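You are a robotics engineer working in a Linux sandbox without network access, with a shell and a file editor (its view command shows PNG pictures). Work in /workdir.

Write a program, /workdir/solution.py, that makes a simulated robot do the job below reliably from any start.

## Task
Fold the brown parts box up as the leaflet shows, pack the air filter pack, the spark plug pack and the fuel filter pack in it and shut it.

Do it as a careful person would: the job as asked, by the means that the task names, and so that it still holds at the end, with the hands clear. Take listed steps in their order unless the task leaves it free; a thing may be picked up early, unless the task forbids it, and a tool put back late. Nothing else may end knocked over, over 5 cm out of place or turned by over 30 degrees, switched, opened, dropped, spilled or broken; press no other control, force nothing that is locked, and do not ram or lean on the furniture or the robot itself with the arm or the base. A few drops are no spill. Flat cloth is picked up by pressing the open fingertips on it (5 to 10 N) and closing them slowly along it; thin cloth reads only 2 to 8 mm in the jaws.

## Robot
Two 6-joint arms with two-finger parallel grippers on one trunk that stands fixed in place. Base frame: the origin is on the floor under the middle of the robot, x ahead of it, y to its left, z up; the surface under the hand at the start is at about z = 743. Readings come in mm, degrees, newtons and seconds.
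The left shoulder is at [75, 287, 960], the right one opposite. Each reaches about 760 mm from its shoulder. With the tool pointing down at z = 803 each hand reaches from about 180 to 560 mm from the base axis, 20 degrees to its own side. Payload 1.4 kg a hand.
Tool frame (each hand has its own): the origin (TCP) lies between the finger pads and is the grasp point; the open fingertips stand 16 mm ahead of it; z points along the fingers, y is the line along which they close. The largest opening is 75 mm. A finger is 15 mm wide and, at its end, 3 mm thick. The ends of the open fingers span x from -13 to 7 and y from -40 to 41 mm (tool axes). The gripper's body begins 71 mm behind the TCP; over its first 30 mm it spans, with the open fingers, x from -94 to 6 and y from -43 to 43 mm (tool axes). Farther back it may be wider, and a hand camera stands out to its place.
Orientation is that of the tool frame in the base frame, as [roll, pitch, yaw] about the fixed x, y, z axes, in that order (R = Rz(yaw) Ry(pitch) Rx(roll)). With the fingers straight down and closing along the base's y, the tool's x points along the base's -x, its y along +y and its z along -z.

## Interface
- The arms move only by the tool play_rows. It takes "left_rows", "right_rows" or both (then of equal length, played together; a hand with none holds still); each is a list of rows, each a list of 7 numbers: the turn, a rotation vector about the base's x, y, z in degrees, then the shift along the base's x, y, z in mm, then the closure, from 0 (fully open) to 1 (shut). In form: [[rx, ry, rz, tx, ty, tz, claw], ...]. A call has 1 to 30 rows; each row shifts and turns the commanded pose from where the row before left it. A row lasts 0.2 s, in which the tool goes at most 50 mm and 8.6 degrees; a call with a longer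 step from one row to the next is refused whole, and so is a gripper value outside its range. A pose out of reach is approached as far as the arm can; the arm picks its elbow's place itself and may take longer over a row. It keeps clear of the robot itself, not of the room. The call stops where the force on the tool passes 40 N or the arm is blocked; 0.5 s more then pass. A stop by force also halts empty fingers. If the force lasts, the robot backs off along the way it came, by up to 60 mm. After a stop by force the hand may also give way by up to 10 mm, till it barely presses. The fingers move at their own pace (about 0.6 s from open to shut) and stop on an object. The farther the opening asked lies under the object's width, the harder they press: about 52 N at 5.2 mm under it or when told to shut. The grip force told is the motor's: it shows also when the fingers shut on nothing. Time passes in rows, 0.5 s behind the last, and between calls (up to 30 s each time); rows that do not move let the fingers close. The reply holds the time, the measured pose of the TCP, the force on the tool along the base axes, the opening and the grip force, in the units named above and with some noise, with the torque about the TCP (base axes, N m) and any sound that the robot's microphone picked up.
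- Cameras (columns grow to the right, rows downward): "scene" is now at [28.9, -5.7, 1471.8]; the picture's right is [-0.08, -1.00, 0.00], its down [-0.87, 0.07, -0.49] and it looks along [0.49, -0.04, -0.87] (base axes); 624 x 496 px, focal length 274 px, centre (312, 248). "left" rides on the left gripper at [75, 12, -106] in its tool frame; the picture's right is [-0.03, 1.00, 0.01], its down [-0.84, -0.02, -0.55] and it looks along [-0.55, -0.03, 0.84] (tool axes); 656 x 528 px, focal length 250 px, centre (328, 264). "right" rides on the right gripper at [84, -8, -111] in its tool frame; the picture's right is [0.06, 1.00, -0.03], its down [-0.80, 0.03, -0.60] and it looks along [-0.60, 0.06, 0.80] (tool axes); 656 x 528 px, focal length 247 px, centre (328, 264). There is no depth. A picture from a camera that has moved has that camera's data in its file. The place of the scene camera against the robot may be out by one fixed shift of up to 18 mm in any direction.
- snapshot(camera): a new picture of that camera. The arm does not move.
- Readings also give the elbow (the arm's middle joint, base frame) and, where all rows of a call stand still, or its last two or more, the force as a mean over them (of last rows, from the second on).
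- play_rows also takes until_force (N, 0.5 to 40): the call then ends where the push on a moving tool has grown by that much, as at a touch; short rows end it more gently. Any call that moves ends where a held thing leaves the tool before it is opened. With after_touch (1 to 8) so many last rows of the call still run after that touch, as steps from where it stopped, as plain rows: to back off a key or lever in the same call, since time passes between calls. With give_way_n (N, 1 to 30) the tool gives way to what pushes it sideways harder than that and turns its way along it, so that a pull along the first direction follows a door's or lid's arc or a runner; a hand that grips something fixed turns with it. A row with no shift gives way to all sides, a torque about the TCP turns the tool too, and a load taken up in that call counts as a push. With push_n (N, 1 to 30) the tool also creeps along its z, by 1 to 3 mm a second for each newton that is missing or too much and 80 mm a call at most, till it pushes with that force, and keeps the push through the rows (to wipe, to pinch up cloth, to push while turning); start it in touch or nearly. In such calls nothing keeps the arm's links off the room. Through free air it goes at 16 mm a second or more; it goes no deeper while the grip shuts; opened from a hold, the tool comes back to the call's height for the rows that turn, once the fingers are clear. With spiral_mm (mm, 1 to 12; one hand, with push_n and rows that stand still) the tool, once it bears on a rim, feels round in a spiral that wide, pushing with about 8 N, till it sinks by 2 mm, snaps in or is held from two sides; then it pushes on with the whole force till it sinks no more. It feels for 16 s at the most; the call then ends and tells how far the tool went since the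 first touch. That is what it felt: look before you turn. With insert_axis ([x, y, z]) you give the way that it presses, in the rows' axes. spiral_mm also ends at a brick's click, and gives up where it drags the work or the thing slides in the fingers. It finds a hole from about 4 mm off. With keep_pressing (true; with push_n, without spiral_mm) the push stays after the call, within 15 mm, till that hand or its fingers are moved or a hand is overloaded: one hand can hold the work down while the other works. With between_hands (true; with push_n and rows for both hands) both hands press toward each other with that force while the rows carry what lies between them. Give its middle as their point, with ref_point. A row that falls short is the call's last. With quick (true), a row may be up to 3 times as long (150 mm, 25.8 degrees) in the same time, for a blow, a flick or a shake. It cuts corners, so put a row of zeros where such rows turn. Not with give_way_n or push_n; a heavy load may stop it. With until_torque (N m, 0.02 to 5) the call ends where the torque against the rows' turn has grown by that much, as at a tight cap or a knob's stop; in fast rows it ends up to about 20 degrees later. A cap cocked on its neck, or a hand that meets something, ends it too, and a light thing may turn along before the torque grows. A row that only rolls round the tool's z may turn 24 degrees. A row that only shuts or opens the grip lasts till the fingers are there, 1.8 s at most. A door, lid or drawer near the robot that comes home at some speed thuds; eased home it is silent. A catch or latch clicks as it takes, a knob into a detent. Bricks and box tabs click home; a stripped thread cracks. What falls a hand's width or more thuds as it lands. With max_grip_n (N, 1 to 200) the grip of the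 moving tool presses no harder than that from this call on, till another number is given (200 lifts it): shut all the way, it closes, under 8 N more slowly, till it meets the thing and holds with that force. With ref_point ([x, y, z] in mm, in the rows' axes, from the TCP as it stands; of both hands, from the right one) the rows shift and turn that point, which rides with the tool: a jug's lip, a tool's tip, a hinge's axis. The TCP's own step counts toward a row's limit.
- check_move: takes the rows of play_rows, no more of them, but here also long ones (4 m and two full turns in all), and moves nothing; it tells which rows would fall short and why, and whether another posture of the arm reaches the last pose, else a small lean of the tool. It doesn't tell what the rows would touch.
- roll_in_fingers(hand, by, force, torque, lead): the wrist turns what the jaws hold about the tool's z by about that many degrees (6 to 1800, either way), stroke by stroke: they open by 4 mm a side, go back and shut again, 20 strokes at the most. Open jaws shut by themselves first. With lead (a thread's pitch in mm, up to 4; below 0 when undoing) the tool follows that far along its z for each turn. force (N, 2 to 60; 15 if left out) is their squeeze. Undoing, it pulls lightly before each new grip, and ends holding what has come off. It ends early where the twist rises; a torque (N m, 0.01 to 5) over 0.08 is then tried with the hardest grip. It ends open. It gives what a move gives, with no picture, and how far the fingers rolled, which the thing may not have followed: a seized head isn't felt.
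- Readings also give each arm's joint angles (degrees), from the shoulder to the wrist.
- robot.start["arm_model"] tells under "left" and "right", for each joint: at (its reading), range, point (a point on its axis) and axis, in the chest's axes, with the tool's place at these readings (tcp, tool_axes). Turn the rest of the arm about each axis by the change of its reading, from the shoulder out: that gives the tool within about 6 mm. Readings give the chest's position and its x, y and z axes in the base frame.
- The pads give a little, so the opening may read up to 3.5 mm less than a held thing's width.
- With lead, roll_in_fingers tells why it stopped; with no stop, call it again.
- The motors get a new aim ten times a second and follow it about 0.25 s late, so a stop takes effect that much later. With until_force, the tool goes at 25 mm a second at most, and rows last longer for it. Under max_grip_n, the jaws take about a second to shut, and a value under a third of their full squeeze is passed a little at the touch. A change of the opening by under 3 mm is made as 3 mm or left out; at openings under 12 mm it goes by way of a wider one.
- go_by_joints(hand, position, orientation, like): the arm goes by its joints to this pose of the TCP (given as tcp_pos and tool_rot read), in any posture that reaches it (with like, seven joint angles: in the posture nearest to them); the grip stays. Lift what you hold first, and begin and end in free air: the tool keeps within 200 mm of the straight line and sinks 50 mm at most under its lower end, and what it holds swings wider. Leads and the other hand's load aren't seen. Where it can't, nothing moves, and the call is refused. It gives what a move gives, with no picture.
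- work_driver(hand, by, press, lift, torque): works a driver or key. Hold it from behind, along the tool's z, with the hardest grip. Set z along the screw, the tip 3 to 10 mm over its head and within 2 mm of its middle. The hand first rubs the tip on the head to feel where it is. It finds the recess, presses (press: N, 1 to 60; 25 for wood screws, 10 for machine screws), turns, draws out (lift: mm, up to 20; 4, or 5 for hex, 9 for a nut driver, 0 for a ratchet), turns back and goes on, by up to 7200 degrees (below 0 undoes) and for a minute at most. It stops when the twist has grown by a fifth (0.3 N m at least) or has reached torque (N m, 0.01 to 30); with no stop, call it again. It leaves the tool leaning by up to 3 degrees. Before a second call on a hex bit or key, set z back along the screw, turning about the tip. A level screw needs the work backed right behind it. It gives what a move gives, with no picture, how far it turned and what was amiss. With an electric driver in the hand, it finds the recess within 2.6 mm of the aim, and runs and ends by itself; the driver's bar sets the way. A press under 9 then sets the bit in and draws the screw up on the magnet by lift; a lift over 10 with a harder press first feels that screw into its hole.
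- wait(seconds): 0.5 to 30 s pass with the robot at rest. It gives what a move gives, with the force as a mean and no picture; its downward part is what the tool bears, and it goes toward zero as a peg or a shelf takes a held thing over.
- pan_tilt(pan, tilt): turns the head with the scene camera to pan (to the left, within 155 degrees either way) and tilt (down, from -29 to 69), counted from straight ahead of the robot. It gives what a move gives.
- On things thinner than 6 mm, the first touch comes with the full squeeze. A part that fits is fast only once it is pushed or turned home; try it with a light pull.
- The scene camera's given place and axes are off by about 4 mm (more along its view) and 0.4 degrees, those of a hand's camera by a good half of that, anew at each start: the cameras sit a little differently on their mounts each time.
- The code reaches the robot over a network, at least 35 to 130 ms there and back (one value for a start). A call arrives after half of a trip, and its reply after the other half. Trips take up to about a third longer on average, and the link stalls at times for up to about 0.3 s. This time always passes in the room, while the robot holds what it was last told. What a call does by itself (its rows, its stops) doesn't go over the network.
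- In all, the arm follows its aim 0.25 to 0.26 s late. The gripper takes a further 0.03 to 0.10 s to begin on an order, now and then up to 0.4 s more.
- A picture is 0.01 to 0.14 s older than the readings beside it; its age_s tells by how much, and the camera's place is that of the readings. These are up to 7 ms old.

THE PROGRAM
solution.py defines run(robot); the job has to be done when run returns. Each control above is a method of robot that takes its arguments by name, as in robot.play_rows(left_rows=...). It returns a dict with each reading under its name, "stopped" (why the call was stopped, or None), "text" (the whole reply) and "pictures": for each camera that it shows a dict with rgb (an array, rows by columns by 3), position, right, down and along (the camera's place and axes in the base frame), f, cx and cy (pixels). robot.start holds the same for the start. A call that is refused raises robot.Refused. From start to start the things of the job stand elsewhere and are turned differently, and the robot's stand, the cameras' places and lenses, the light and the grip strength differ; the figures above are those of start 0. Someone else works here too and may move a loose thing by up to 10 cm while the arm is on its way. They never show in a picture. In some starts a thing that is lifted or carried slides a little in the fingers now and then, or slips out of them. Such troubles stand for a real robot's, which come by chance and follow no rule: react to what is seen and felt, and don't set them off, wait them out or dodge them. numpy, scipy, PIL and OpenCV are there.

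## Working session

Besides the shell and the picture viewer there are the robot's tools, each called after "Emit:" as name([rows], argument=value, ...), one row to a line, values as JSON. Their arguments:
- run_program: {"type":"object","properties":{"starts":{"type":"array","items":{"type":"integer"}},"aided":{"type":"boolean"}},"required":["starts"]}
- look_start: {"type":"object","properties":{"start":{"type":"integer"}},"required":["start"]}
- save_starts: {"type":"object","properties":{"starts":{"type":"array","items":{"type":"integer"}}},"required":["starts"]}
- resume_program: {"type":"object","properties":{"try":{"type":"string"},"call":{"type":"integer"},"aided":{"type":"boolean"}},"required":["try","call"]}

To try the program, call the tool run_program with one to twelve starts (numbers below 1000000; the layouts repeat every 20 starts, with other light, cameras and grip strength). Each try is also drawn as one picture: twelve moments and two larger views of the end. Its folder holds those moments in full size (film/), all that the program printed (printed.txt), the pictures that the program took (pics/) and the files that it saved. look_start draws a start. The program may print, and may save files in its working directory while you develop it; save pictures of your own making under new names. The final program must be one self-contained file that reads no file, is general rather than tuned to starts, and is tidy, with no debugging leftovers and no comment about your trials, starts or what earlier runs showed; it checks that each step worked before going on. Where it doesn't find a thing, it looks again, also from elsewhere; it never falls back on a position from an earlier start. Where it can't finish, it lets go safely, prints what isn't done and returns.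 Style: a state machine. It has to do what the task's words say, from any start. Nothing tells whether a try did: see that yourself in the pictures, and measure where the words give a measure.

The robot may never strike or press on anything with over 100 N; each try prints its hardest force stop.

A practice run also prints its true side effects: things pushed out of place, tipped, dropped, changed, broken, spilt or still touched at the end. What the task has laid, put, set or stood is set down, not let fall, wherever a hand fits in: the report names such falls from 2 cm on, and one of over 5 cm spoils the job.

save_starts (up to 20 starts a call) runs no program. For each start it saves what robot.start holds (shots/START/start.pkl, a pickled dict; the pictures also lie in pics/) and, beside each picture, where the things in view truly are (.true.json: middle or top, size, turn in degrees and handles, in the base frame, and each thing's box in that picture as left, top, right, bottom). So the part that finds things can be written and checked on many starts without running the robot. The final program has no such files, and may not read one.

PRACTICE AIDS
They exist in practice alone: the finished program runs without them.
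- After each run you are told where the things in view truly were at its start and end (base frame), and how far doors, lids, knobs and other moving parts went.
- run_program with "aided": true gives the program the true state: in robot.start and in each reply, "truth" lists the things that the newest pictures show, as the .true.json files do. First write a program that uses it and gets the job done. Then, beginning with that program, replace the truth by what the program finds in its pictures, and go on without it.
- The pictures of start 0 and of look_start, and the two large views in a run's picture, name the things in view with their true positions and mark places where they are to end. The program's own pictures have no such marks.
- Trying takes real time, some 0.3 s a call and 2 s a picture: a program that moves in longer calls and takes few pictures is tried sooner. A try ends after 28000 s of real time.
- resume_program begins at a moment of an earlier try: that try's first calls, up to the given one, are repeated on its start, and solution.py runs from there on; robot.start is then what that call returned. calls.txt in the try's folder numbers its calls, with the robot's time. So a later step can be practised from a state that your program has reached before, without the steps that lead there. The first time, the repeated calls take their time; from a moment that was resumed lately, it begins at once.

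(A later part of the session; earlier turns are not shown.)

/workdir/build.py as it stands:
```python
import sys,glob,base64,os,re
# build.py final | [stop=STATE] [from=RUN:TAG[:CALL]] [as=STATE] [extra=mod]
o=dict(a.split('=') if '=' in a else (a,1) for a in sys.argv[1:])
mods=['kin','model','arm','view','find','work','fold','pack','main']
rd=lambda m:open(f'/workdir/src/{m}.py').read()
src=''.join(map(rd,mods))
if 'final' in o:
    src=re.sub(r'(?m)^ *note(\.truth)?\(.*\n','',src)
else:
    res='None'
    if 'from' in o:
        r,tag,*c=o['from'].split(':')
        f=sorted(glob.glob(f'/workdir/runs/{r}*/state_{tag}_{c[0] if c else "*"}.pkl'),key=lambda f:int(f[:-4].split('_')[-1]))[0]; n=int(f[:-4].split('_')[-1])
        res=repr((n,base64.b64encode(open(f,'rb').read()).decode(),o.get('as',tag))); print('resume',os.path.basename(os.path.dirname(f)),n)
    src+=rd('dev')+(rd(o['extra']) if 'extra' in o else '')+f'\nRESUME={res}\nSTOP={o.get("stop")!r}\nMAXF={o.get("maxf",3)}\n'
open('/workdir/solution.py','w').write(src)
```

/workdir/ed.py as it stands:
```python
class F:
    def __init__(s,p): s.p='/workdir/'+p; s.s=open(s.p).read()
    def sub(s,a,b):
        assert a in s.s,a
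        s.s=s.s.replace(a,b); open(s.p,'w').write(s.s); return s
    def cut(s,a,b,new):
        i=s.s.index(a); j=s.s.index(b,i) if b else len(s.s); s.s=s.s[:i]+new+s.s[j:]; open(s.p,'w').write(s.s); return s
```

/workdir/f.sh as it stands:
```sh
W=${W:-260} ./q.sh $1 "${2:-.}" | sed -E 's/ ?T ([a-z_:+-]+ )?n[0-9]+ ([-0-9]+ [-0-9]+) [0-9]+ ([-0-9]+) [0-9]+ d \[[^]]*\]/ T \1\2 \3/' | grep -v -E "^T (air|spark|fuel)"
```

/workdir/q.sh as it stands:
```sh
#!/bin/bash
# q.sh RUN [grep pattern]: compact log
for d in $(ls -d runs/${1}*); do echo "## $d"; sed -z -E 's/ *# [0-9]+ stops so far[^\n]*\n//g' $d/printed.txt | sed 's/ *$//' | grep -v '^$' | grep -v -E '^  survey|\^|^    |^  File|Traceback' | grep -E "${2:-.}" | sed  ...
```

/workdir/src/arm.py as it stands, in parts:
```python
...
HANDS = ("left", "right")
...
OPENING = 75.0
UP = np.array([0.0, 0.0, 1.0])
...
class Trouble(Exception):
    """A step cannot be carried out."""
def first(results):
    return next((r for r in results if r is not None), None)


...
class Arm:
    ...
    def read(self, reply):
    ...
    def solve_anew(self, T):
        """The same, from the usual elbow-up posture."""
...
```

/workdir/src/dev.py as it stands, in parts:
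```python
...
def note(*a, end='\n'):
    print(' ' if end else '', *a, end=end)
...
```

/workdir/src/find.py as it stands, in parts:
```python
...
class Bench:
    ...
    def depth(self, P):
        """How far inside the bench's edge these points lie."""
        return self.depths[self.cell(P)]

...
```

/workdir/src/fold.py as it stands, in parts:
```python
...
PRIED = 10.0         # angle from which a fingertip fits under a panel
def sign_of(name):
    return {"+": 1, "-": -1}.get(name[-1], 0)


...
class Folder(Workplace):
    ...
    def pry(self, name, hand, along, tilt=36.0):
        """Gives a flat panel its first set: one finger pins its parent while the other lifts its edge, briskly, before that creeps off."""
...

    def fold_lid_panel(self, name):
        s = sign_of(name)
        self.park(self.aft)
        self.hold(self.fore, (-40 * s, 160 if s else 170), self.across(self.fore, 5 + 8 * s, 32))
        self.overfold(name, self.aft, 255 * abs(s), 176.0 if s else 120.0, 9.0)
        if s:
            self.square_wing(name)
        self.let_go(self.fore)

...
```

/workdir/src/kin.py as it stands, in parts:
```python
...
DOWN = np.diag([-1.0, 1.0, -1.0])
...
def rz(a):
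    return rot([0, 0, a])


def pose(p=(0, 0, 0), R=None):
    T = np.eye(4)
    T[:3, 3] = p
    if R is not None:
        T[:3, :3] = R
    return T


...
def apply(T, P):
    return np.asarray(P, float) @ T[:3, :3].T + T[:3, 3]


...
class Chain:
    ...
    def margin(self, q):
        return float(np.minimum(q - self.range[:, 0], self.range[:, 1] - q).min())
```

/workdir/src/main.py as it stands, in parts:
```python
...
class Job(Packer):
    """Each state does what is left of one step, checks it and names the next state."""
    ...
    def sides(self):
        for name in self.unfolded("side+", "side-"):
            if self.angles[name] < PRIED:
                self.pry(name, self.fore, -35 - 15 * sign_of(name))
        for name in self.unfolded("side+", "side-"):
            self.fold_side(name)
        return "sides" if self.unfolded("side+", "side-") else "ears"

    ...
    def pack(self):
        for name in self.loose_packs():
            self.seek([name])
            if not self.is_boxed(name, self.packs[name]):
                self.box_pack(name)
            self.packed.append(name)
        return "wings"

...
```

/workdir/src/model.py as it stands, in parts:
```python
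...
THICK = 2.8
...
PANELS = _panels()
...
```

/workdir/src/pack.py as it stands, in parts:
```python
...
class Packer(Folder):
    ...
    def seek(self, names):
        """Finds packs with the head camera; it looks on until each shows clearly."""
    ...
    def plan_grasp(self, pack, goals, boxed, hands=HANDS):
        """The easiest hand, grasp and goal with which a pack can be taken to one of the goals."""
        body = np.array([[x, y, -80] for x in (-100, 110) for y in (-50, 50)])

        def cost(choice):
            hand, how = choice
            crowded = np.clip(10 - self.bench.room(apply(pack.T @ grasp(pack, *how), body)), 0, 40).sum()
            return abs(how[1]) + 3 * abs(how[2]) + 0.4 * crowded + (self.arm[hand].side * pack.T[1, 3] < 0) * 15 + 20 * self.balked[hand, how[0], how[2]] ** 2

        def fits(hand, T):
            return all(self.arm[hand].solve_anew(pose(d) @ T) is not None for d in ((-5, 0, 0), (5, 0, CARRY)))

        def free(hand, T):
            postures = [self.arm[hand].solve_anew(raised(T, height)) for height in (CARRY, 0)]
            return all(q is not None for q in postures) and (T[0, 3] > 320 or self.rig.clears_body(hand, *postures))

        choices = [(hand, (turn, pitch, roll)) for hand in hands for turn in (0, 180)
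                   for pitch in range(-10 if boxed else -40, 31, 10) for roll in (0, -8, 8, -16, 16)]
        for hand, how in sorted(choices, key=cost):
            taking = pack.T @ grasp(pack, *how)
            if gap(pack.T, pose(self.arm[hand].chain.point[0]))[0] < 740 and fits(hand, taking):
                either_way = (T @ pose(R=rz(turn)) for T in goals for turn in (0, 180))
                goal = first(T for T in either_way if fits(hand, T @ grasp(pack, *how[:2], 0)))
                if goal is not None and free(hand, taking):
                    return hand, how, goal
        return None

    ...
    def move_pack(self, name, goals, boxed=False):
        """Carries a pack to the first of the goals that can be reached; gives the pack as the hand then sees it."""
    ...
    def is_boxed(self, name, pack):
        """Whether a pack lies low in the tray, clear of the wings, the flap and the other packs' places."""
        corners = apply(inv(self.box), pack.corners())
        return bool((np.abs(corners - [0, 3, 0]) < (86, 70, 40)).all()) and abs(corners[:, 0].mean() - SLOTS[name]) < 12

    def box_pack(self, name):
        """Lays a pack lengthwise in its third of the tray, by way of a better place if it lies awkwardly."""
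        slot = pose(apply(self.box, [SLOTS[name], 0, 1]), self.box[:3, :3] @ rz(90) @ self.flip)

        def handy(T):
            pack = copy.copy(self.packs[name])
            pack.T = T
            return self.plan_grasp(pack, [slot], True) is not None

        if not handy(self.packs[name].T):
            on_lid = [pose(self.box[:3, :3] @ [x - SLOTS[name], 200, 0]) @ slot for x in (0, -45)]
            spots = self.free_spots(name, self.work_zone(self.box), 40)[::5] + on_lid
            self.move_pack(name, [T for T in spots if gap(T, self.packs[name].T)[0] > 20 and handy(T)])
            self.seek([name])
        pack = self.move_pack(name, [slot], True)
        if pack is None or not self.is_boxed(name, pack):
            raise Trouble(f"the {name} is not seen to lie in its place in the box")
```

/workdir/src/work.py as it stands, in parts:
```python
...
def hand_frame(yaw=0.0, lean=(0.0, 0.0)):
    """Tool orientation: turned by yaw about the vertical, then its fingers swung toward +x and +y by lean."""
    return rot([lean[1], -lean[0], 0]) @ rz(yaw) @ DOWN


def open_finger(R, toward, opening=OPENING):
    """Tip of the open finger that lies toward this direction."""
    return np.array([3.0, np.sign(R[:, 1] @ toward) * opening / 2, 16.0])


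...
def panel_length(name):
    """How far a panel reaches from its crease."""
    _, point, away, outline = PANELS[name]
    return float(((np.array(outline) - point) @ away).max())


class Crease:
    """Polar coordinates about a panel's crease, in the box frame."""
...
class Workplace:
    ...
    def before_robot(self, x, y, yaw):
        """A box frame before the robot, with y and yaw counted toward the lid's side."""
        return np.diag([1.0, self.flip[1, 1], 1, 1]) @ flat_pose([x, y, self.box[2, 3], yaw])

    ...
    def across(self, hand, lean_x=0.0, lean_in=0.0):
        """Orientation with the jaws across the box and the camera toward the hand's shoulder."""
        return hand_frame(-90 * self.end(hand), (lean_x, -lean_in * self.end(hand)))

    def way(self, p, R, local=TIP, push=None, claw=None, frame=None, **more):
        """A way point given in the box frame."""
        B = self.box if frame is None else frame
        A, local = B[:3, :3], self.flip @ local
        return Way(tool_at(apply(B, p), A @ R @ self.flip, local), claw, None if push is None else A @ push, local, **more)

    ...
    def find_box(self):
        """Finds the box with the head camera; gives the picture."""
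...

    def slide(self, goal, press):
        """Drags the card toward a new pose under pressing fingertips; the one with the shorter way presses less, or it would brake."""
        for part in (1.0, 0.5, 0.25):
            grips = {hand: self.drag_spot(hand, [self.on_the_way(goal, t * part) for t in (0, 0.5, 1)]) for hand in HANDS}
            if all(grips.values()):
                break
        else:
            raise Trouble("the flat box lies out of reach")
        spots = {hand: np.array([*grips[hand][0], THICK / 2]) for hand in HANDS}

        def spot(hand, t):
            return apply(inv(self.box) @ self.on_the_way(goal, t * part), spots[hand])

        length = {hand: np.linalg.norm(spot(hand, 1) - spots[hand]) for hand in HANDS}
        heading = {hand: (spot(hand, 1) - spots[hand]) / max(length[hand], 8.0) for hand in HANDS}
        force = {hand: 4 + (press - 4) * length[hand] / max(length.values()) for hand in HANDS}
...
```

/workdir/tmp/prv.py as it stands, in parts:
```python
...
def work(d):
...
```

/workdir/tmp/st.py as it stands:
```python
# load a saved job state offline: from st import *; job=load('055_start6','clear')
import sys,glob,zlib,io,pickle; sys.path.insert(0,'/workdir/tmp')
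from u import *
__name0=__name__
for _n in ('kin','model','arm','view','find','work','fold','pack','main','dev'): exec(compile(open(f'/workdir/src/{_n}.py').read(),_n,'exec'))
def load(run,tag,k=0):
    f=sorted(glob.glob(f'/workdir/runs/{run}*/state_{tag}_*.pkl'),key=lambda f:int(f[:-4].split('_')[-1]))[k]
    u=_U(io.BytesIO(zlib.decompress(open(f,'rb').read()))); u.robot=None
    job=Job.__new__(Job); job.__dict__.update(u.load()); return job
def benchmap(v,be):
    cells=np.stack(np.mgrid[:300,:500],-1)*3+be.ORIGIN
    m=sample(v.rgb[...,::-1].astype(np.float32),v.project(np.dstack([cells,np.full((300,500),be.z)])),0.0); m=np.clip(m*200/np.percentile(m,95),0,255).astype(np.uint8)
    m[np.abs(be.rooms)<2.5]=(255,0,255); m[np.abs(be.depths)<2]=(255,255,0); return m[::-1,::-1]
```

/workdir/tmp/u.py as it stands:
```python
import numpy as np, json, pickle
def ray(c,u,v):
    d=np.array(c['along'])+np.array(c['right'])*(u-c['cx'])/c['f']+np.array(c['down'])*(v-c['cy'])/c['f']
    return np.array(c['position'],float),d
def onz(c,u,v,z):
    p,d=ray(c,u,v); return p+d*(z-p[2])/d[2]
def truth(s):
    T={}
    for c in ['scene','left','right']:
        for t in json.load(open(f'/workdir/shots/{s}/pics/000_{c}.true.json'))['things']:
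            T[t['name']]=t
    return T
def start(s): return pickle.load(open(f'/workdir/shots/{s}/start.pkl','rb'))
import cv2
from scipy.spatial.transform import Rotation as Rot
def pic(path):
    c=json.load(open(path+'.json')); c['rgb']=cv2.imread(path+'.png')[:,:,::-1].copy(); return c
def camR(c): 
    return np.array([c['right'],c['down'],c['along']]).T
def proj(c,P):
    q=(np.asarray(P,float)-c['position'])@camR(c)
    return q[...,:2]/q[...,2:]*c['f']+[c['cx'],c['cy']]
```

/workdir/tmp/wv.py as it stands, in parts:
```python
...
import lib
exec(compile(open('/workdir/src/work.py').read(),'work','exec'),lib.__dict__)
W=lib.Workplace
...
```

```bash
cd /workdir && ./f.sh 094_start59 'goal|off|==|T [a-z]|Trouble|saw' | cut -c1-100 | head -50; for s in 100 103 57 82 55 50; do ./q.sh 094_start$s | grep -B5 -A7 -m1 -E "Trouble (pack|clear.*between)" | grep -v -E "locate|blank|==|T clear" | cut -c1-110; echo; done
```

```text
## runs/094_start59
== survey call 0 t 0.0
 goal [404 -95] -5.989039784224798
 T end 452 -132 -39
== clear call 23 t 33.0
 T end 452 -132 -39
== clear call 45 t 64.4
 T end 452 -132 -39
== clear call 67 t 96.3
 T end 452 -132 -39
== place call 68 t 96.3
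 off 78 34
 T end 412 -93 -14
== place call 88 t 131.0
 off 7 9
 T end 411 -93 -9
== place call 106 t 164.0
 off 2 4
 T end 415 -93 -7
== place call 124 t 196.9
 off 5 2
 T end 415 -93 -7
== sides call 158 t 252.1
 saw 21 T 415 -93 -7 side+=16
 saw 12 T 414 -93 -7 side-=14
 T fold_side:side+ 414 -94 -7 fear+=-1 side+=65 bear+=-1
 T fold_side:side- 414 -94 -8 side-=71 fear-=-8 bear-=-8
 T end 414 -94 -8
== ears call 256 t 400.3
 T fold_ear:bear- 414 -94 -8 side-=84 bear-=90
 T fold_ear:bear+ 414 -94 -8 side+=81 bear+=90
 T end 414 -94 -8
== ears call 315 t 473.9
 saw 6 T 414 -92 -8 rim=7
 saw 12 T 414 -93 -8 inner=3 rim=12
 T fold_ear:fear- 414 -93 -8 side-=85 fear-=88
 T fold_ear:fear+ 415 -94 -8 fear+=86 side+=82
 T end 415 -94 -8
== ears call 388 t 573.3
 T end 415 -94 -8
== front call 389 t 573.3
 T crease_rim 415 -94 -8 inner=7 rim=48 front=34
 T latch_front 416 -94 -8 inner=100 rim=80
 T end 414 -94 -8
== lock call 461 t 662.2
 T press_down:right 414 -94 -8 inner=89 rim=90
 T end 414 -94 -8
== pack call 471 t 674.5
 T end 414 -94 -8
== wings call 534 t 775.0
T fuel [581.0, -200.0, 754.0] -77.0 0 [66.0, 32.0, 23.0]
 sight fuel [590.1 -206.8] [4.5 0.6] [63.7 31.5 24.3] 0.8
 pick right (0, 0, 8)
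 width 0.0 31.510079470393496
!! Trouble clear 35 the fuel is not between the fingers move_pack pick
T fuel [543.0, -253.0, 754.0] -79.0 0 [66.0, 32.0, 23.0]
 seek air [510.7 364.2] [94.8 56.6 21.9] 1.2 6
 seek fuel [552 -255.1] [65.8 31.8 24.4] 1.7 8
 seek spark [515.4 -368.7] [85.8 25.9 24 ] 0.9 4

 sight spark [338.3 -79.6] [23.6 0.5] [85.9 26.1 24 ] 0.4
 seek fuel [382.5 -448.8] [65.4 31.7 24.4] 2.1 6
 sight fuel [379.2 -452.5] [5 0] [62.4 31.3 24.2] 1.2
 pick right (180, 0, 0)
 width 0.0 31.305975001462347
!! Trouble pack 627 the fuel is not between the fingers box_pack move_pack pick
T air f [402.0, -71.0, 749.0] 89.0 0 [95.0, 56.0, 23.0]
T spark [347.0, -76.0, 750.0] -90.0 0 [88.0, 27.0, 25.0]
T fuel [320.0, -446.0, 747.0] -179.0 0 [63.0, 31.0, 24.0]

 seek air [379.5 -394.6] [95.7 56.6 21.9] 1.2 4
 sight air [375.4 -400.7] [7.4 0.5] [94.3 56.9 21.9] 0.5
 pick right (0, 0, 0)
 width 0.7 56.860531656485335
!! Trouble pack 481 the air is not between the fingers box_pack move_pack pick
T air f [338.0, -432.0, 754.0] 50.0 0 [99.0, 59.0, 21.0]
 seek air [329.6 -438.3] [95.9 56.7 22 ] 1.0 4
 sight air [324.4 -445.4] [8.8 0.4] [94.5 56.8 21.9] 0.5

 sight air [375.9 -70 ] [20.8 0.3] [90.6 54.9 21.7] 1.2
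 seek spark [399.9 -369.4] [85.3 25.9 23.9] 1.1 4
 sight spark [401.3 -370.2] [1.6 0.8] [81.9 25.6 23.8] 1.1
 pick right (0, 0, 0)
 width 0.0 25.646967368519153
!! Trouble pack 484 the spark is not between the fingers box_pack move_pack pick
T air f [372.0, -74.0, 748.0] 85.0 0 [90.0, 54.0, 22.0]
T spark [482.0, -390.0, 746.0] -1.0 0 [85.0, 26.0, 24.0]
 seek spark [488.7 -387.6] [85.2 25.9 23.9] 1.1 4

 seek air [398 -371.2] [95.5 56.8 22 ] 1.0 6
 sight air [396.4 -375.6] [4.7 1.1] [95.7 57.2 22 ] 0.4
 pick right (0, 20, 0)
 width 57.4 57.18293218522936
 lack 4.3 57.4
!! Trouble pack 484 the air is not seen to lie in its place in the box box_pack
T air f [414.0, 92.0, 754.0] -89.0 0 [98.0, 58.0, 23.0]
 seek air [409.1 95.2] [96.4 56.9 22 ] 0.9 8
 seek spark [395.4 389 ] [85.8 25.9 24 ] 1.0 4

 seek air [387 329.6] [94.9 56.6 21.9] 0.9 7
 sight air [380.2 332 ] [7.1 0.3] [91.8 55.4 21.8] 0.8
 pick left (180, 10, 0)
 width 55.2 55.38733156180721
 lack 10.4 55.2
!! Trouble pack 518 the air is not seen to lie in its place in the box box_pack
T air f [395.0, -88.0, 744.0] -90.0 0 [94.0, 56.0, 22.0]
 seek air [399.6 -93.3] [95.6 56.4 21.9] 1.4 5
 seek spark [386.4 -391.8] [84.6 25.8 23.9] 1.5 8
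```

```bash
cd /workdir && ./q.sh 094_start59 | sed -n '/== wings/,$p' | cut -c1-130 | head -24; grep -h -o -E "pry [0-9]+ " runs/0{82,83,87,94}*/printed.txt | sort | uniq -c | tr '\n' ' '; for d in runs/0{83,87,94}*; do echo -n "$(( ${d##*start} % 20 )):$(grep -h goal $d/printed.txt | head -1 | sed -E 's/ *goal//; s/\.[0-9]+$//' | tr -s ' ') "; echo; done | sort -n | tr '\n' ' '; cat > tmp/g59.py <<'E'
import sys; sys.path.insert(0,'/workdir/tmp')
from st import *
job=load('094_start59','clear'); self=job
pried = np.array([[-149.5, -20, 0], [-137.5, 235, 0], [-25, -193.5, 0], [0, 333.5, 0]])
borne = np.array([[-80, -20, 0], [-70, 235, 0], [-15, -125, 0], [0, 265, 0]])
print()
for p in ((404,-95,-6),(396,-85,0),(396,-85,-4),(404,-105,-2),(396,-125,-4),(404,-125,0),(392,-105,-6)):
    B=job.before_robot(*p); print(p,job.bench.depth(apply(B,pried)),job.bench.depth(apply(B,borne)))
E
python3 tmp/g59.py
```

```text
== wings call 534 t 775.0
 trimmed left
 locate left 0.87 [1.2 -2.4] {}
 pry 18 58.8 44.0 locate left 0.9 [2.1 -0.9] {'wing+': 2}
 saw 2 T n547 415 -94 732 -8 0 d [-9 -9 6]
 pry 18 64.8 45.4 locate left 0.86 [2.7 0.5] {'wing+': 3}
 saw 3 T n554 418 -93 732 -9 0 d [-10 -10 6]
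T air f [412.0, -95.0, 744.0] -98.0 0 [94.0, 56.0, 22.0]
T spark [363.0, -85.0, 746.0] 81.0 0 [86.0, 26.0, 26.0]
T fuel [472.0, -102.0, 746.0] 81.0 0 [69.0, 33.0, 25.0]
 pry 18 64.0 44.6 locate left 0.85 [-0.1 -0 ] {'wing+': 3}
 saw 3 T n561 418 -93 732 -9 0 d [-10 -10 6]
!! Trouble wings 562 the left hand cannot reach [564 108 754] pry move track
T clear n567 418 -93 732 -9 0 d [-10 -10 6]
 blank [410 -102 738.4 -9 ] 0.5823128
 locate scene 0.66 [-2.5 8.6] {}
== wings call 569 t 830.2
 locate left 0.85 [1.7 -5.8] {}
 pry 18 62.2 43.8 locate left 0.88 [-0.1 -3.1] {'wing+': 6}
 saw 6 T n579 418 -93 732 -9 0 d [-9 -9 6] wing+=6
!! Trouble wings 580 the left hand cannot reach [564 109 754] pry move track
T clear n585 418 -93 732 -9 0 d [-9 -9 6]
 blank [410 -102 738.4 -9 ] 0.57739323
 locate scene 0.67 [-1.7 8.8] {}
    309 pry 0        1 pry 15        7 pry 18  0: [388. -85.] -1  0: [396. -75.] 0  1: [396. -85.] 0  1: [396. -85.] 0  2: [380. -85.] -3  3: [396. -85.] 0  3: [396. -85.] 0  4: [396. -85.] 0  5: [396. -85.] 0  6: [396. -85.] 1  7: [396. -85.] 0  8: [396. 85.] -1  9: [396. -85.] 0  10: [396. -75.] 1  10: [396. -85.] 1  11: [396. -85.] 0  11: [396. -85.] 0  12: [396. -85.] 0  12: [396. -85.] 0  12: [396. -85.] 0  13: [396. -85.] 0  13: [396. -85.] 0  14: [396. -85.] 0  14: [396. -85.] 0  14: [396. -85.] 0  15: [404. 85.] 0  15: [408. 85.] 0  15: [408. 85.] 0  16: [396. -85.] 0  16: [396. -85.] 0  17: [396. -85.] 0  17: [396. -85.] 0  17: [396. -85.] 0  18: [408. 65.] -3  19: [404. -95.] -5  19: [404. -95.] -5  
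(404, -95, -6) [-22.2 -52.1 134.2  67.7] [ 48.5  18.  130.6  80.9]
(396, -85, 0) [-25.8 -82.7 143.8  24.6] [ 42.  -16.8 134.2  42.5]
(396, -85, -4) [-28.8 -68.3 128.2  47.4] [ 40.8  -3.  125.8  60.5]
(404, -105, -2) [-13.2 -61.7 149.2  50.4] [ 55.1   6.  141.4  66.5]
(396, -125, -4) [-18.  -58.1 139.   58.7] [ 51.    9.  136.   71.9]
(404, -125, 0) [ -6.6 -64.1 160.   43.8] [ 61.1   0.  153.4  62.3]
(392, -105, -6) [-31.2 -61.7 124.6  58.7] [ 39.    9.  121.   71.9]
```

View /workdir/runs/094_start59/film.png

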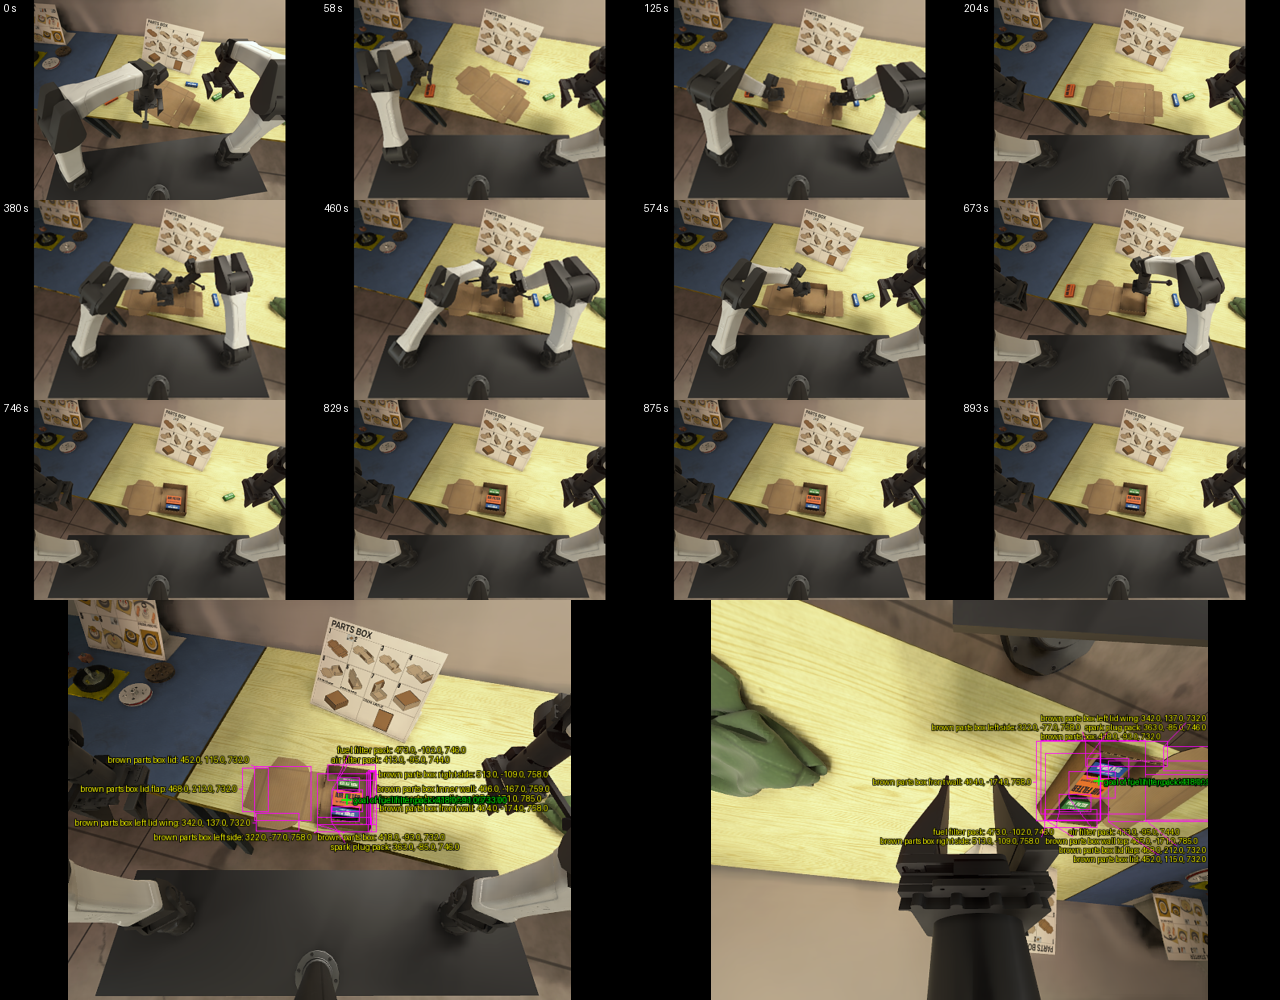

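```bash
cd /workdir && grep -l -E "pry 1[58] " runs/0{82,83,87,94}*/printed.txt; grep -h -A1 -E "pry 1[58] " runs/08*/printed.txt | grep -o -E "pry 1.{14}|saw [0-9]+" | tr '\n' ' '; cat > tmp/g59.py <<'E'
import sys; sys.path.insert(0,'/workdir/tmp')
from st import *
job=load('094_start59','trouble'); self=job; arm=job.arm['left']; print(arm.chain.range)
name='wing+'
for along in (215,235,255):
  crease=Crease(name,self.angles,along); spot = crease.origin + crease.out * (panel_length(name) / 2 + 34.5 - OPENING) + UP * THICK / 2
  for yaw in (-90,90):
    for lean in (-6,0,6,12):
        out=[]
        for a,w in ((-2.5,75),(0,62),(16,62),(32,55)):
            R=hand_frame(0, crease.out[:2] * a) @ DOWN @ hand_frame(yaw,(0,-lean))
            T=self.way(spot,R,open_finger(R,-crease.out,w)).T
            q=arm.solve_anew(pose([6,0,0])@T); out.append(None if q is None else (round(arm.chain.margin(q)),round(q[2]),round(q[5])))
        print(along,yaw,lean,out)
print(PANELS['wing+'])
E
python3 tmp/g59.py
```

```text
runs/082_start78/printed.txt
runs/094_start59/printed.txt
runs/094_start98/printed.txt
pry 15 62.0  46.0   saw 14 [[-148.  173.]
 [ -88.  118.]
 [   2.  175.]
 [ -88.   88.]
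 [   2.  178.]
 [-118.  118.]]
215 -90 -6 [None, None, (44, 59, -67), (51, 89, -67)]
215 -90 0 [None, None, (48, 65, -70), (48, 93, -70)]
215 -90 6 [None, None, (46, 69, -72), (46, 97, -72)]
215 -90 12 [None, None, (44, 72, -74), (44, 99, -74)]
215 90 -6 [None, None, (16, 73, 102), (15, 101, 103)]
215 90 0 [None, (11, 21, 100), (18, 75, 100), (18, 102, 100)]
215 90 6 [None, (16, 28, 98), (20, 76, 98), (20, 102, 98)]
215 90 12 [None, (19, 31, 96), (22, 76, 96), (22, 101, 96)]
235 -90 -6 [None, None, (47, 63, -69), (49, 92, -69)]
235 -90 0 [None, None, (46, 68, -72), (46, 95, -72)]
235 -90 6 [None, None, (44, 71, -74), (44, 99, -74)]
235 -90 12 [None, None, (42, 74, -76), (42, 101, -76)]
235 90 -6 [None, (7, 14, 100), (18, 75, 100), (18, 102, 100)]
235 90 0 [None, (14, 26, 98), (20, 76, 98), (20, 102, 98)]
235 90 6 [None, (17, 30, 96), (22, 76, 96), (22, 102, 96)]
235 90 12 [None, (18, 31, 94), (24, 76, 94), (24, 101, 94)]
255 -90 -6 [None, None, (46, 66, -72), (46, 94, -72)]
255 -90 0 [None, None, (44, 70, -74), (44, 98, -74)]
255 -90 6 [None, None, (42, 73, -76), (42, 100, -76)]
255 -90 12 [None, (13, 21, -78), (40, 76, -78), (40, 102, -78)]
255 90 -6 [None, (12, 24, 98), (20, 76, 98), (20, 103, 98)]
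255 90 0 [None, (15, 29, 95), (22, 77, 96), (22, 103, 96)]
255 90 6 [None, (17, 31, 93), (25, 77, 93), (25, 102, 93)]
255 90 12 [None, (17, 30, 91), (27, 76, 91), (27, 101, 91)]
('lid', (91.5, 0), (1, 0), [(91.5, 282), (137.5, 264), (137.5, 190), (128, 170), (115, 152), (105, 143), (91.5, 139)])
```

```bash
cd /workdir && python3 - <<'E'
from ed import F
F('src/work.py').sub('def slide(self, goal, press):','def slide(self, goal, press, hands=HANDS):')
s=open('src/work.py').read(); i=s.index('        for part in (1.0, 0.5, 0.25):')
s=s[:i]+s[i:].replace('in HANDS','in hands').replace('the flat box lies out of reach','the box lies out of reach'); open('src/work.py','w').write(s)
F('src/fold.py').sub('''    def fold_lid_panel(self, name):
''','''    def turn_for_wing(self, name):
        """Drags the lid round a little if a wing lies too far out for an upright hand, or too near the bench's edge."""
        hand, s = self.aft, sign_of(name)
        pin, R = np.array([74 * s, 235, 0]), self.across(hand, -2.5 * s)

        def suits(turn):
            B = self.box @ pose(R=rz(turn))
            way = self.way(pin + (6, 0, 0), R, open_finger(R, (-s, 0, 0)), frame=B)
            return self.bench.depth(apply(B, pin)) > 11 and self.arm[hand].solve_anew(way.T) is not None

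        for press in (15, 20):
            turn = first(turn for turn in sorted(range(-9, 10), key=abs) if suits(turn))
            note("turn", name, turn)
            if not turn:
                return
            self.slide(self.box @ pose(R=rz(turn + np.sign(turn))), press, (hand,))
            self.find_box()

    def fold_lid_panel(self, name):
''')
F('src/main.py').sub('''            if self.angles[name] < PRIED:
                self.pry(name, self.aft,''','''            if self.angles[name] < PRIED:
                if name != "flap":
                    self.turn_for_wing(name)
                self.pry(name, self.aft,''')
F('src/pack.py').sub('''        pack = self.move_pack(name, [slot], True)
        if pack is None or not self.is_boxed(name, pack):
            raise Trouble(f"the {name} is not seen to lie in its place in the box")
''','''        pack = self.move_pack(name, [slot], True)
        if pack is None:
            self.seek([name])
        if not self.is_boxed(name, pack or self.packs[name]):
            raise Trouble(f"the {name} does not lie in its place in the box")
''')
E
cat > tmp/g59.py <<'E'
import sys; sys.path.insert(0,'/workdir/tmp')
from st import *
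import st,os
Job.slide=lambda *a:(_ for _ in ()).throw(StopIteration)
st.note=lambda *a:print(*a[1:],end=' ')
for d in sorted(glob.glob('runs/087*')+glob.glob('runs/094*')+glob.glob('runs/083*'),key=lambda d:int(d.split('start')[1])%20):
    try: job=load(os.path.basename(d),'wings')
    except Exception: continue
    print(d.split('start')[1],end=': ')
    for n in ('wing+','wing-'):
        try: job.turn_for_wing(n)
        except (StopIteration,RuntimeError): pass
    print('|',end=' ')
E
python3 tmp/g59.py | sed 's/wing//g'; echo; python3 build.py from=094_start59:wings maxf=4
```

```text
100: + 0 - 0 | 80: + 0 - 0 | 101: + 0 - 0 | 81: + 0 - 0 | 82: + 0 - 0 | 103: + 0 - 0 | 83: + 0 - 0 | 84: + 0 - 0 | 85: + 0 - 0 | 86: + 0 - 0 | 87: + 0 - 0 | 88: + 0 - 0 | 89: + 0 - 0 | 90: + 0 - 0 | 50: + 0 - 0 | 91: + 0 - 0 | 51: + 0 - 0 | 92: + 0 - 0 | 52: + 0 - 0 | 72: + 0 - 0 | 73: + 0 - 0 | 54: + 0 - 0 | 94: + 0 - 0 | 74: + 0 - 0 | 55: + 0 - 0 | 95: + 0 - 0 | 75: + 0 - 0 | 96: + 0 - 0 | 76: + 0 - 0 | 97: + 0 - 0 | 57: + 0 - 0 | 77: + 0 - 0 | 98: + 0 - 0 | 59: + 5 - 0 | 
resume 094_start59 534
```

Emit:
resume_program(try="094_start59", call=534, aided=true)

```text
start 59: the program ran to its end; ended at 1284 s after 346 calls; force stops 0; side effects: none; picture: runs/095_start59/film.png
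truly, at the start (base frame, mm): brown parts box middle [452.0, -132.0, 732.0], turned -39.0 degrees; air filter pack middle [517.0, 266.0, 741.0], turned -61.0 degrees; brown parts box inside top [453.0, -131.0, 733.0], turned -39.0 degrees; spark plug pack middle [562.0, -315.0, 743.0], turned 72.0 degrees; fuel filter pack middle [436.0, -462.0, 743.0], turned -67.0 degrees; brown parts box inner wall middle [346.0, -262.0, 732.0], turned to -0.0 degrees (shut 90.0, open 0.0); brown parts box left side middle [356.0, -54.0, 732.0], turned to 0.0 degrees (shut 90.0, open 0.0); brown parts box wall top middle [365.0, -239.0, 732.0], turned to -0.0 degrees (shut 90.0, open 0.0); brown parts box front wall middle [384.0, -216.0, 732.0], turned to -0.0 degrees (shut 90.0, open 0.0); brown parts box left front ear middle [289.0, -138.0, 732.0], turned to -0.0 degrees (shut 90.0, open 0.0); brown parts box left back ear middle [424.0, 29.0, 732.0], turned to 0.0 degrees (shut 90.0, open 0.0); brown parts box right front ear middle [480.0, -293.0, 732.0], turned to -0.0 degrees (shut 90.0, open 0.0); brown parts box left lid wing middle [499.0, 106.0, 732.0], turned to 0.0 degrees (shut 90.0, open 0.0); brown parts box back wall middle [520.0, -48.0, 732.0], turned to -0.0 degrees (shut 90.0, open 0.0); brown parts box right side middle [548.0, -209.0, 732.0], turned to 0.0 degrees (shut 90.0, open 0.0); brown parts box lid middle [585.0, 32.0, 732.0], turned to 0.0 degrees (shut 90.0, open 0.0)
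truly, at the end (base frame, mm): brown parts box wall top middle [390.0, -180.0, 785.0], turned to 88.3 degrees (shut 90.0, open 0.0); brown parts box front wall middle [390.0, -184.0, 758.0], turned to 89.5 degrees (shut 90.0, open 0.0); brown parts box inner wall middle [391.0, -177.0, 759.0], turned to 90.9 degrees (shut 90.0, open 0.0); brown parts box left side middle [304.0, -90.0, 758.0], turned to 89.7 degrees (shut 90.0, open 0.0); brown parts box left lid wing middle [310.0, -87.0, 761.0], turned to 92.7 degrees (shut 90.0, open 0.0); brown parts box lid middle [401.0, -96.0, 781.0], turned to 94.1 degrees (shut 90.0, open 0.0); brown parts box right side middle [496.0, -115.0, 758.0], turned to 89.7 degrees (shut 90.0, open 0.0)
truly, parts that move: brown parts box inner wall turns from 90 (shut) to 0 (open) degrees: -0 at the start, -0 to 108.9 on the way, 90.9 at the end; brown parts box left side turns from 90 (shut) to 0 (open) degrees: 0 at the start, 0 to 144.9 on the way, 89.7 at the end; brown parts box wall top turns from 90 (shut) to 0 (open) degrees: -0 at the start, -0.1 to 97.4 on the way, 88.3 at the end; brown parts box front wall turns from 90 (shut) to 0 (open) degrees: -0 at the start, -0.1 to 90.5 on the way, 89.5 at the end; brown parts box left front ear turns from 90 (shut) to 0 (open) degrees: -0 at the start, -23.3 to 163.1 on the way, 89.6 at the end; brown parts box left back ear turns from 90 (shut) to 0 (open) degrees: 0 at the start, -23.3 to 163.6 on the way, 90.3 at the end; brown parts box right front ear turns from 90 (shut) to 0 (open) degrees: -0 at the start, -8.1 to 157.9 on the way, 89.6 at the end; brown parts box left lid wing turns from 90 (shut) to 0 (open) degrees: 0 at the start, 0 to 172 on the way, 92.7 at the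 end
```

```bash
cd /workdir && ./f.sh 095 '==|turn|slid|blank|pry|Trouble|saw|fold_lid|FINAL|reach' | cut -c1-130 | head -60
```

```text
## runs/095_start59
== wings call 534 t 775.2
 turn wing+ 5
 slide 1.0 [(0, 220)]
 slid [-23 -1.2] [-8.3 -0.9] [-1.2 -1.2] [6.7 0.9 13.8]
 blank [392 -102 738.4 -7.5] 0.5494946
 turn wing+ 1
 slide 1.0 [(0, 220)]
 slid [-7.4 -0.1] [-10 -1] [-2.4 -2.2] [7.9 0.7 18.7]
 blank [383 -93 738.4 -9.4] 0.5563277
 pry 3 61.2 51.0 locate left 0.85 [0.5 -4 ] {'wing+': 15}
 saw 15 T 406 -94 -6 side+=89 rim=90 fear+=90 bear+=89 inner=89 front=90 fear-=90 bear-=89 side-=89 wing+=16
 turn wing- 0
 pry 0 60.8 51.2 locate left 0.82 [1.2 -0.1] {'wing-': 10}
 saw 10 T 407 -95 -7 wing-=18
 pry 0 63.2 47.0 locate left 0.93 [-0.7 -1.7] {'flap': 18}
 saw 18 T 407 -97 -7 flap=19
!! Trouble wings 615 the finger has missed the panel wing+ g fold_lid_panel overfold
 blank [374 12 738.4 -5 ] 0.536032
== wings call 625 t 922.7
 turn wing+ 2
 slide 1.0 [(0, 220)]
 slid [-11.5 -0.3] [-8.2 -0.7] [-0.9 -0.9] [6.6 -0.3 13.1]
 blank [386 6 738.4 -2 ] 0.54054534
 turn wing+ 1
 slide 1.0 [(0, 220)]
 slid [-7.4 -0.1] [-9.8 -0.4] [-1.8 -0.9] [7.1 -0.2 17.8]
 blank [371 12 738.4 -5.5] 0.5279787
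 pry 0 61.6 48.8 locate left 0.84 [-0.7 -4.5] {'wing+': 27}
 saw 27 T 403 -97 -5 wing+=30
 T fold_lid_panel:wing+ 403 -97 -5
 T fold_lid_panel:wing- 403 -97 -5
 T fold_lid_panel:flap 403 -97 -5 flap=61
== wings call 781 t 1144.2
== back call 784 t 1150.1
== shut call 826 t 1205.9
== press call 859 t 1248.9
FINAL done side+=90 rim=88 fear+=90 bear+=89 inner=91 front=90 back=88 fear-=90 bear-=90 side-=90 lid=94 flap=86 wing-=93 wing+=93
```

```bash
cd /workdir && cp -r src src_bak096 && python3 build.py final && wc solution.py && python3 -m py_compile solution.py && grep -n "note\|truth\|TODO\|debug\|open(" solution.py | head -30; cat build.py
```

```text
  2092  12857 102601 solution.py
213:    """One arm: its readings, its commanded pose and the calibration that links them to the truth."""
import sys,glob,base64,os,re
# build.py final | [stop=STATE] [from=RUN:TAG[:CALL]] [as=STATE] [extra=mod]
o=dict(a.split('=') if '=' in a else (a,1) for a in sys.argv[1:])
mods=['kin','model','arm','view','find','work','fold','pack','main']
rd=lambda m:open(f'/workdir/src/{m}.py').read()
src=''.join(map(rd,mods))
if 'final' in o:
    src=re.sub(r'(?m)^ *note(\.truth)?\(.*\n','',src)
else:
    res='None'
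    if 'from' in o:
        r,tag,*c=o['from'].split(':')
        f=sorted(glob.glob(f'/workdir/runs/{r}*/state_{tag}_{c[0] if c else "*"}.pkl'),key=lambda f:int(f[:-4].split('_')[-1]))[0]; n=int(f[:-4].split('_')[-1])
        res=repr((n,base64.b64encode(open(f,'rb').read()).decode(),o.get('as',tag))); print('resume',os.path.basename(os.path.dirname(f)),n)
    src+=rd('dev')+(rd(o['extra']) if 'extra' in o else '')+f'\nRESUME={res}\nSTOP={o.get("stop")!r}\nMAXF={o.get("maxf",3)}\n'
open('/workdir/solution.py','w').write(src)
```

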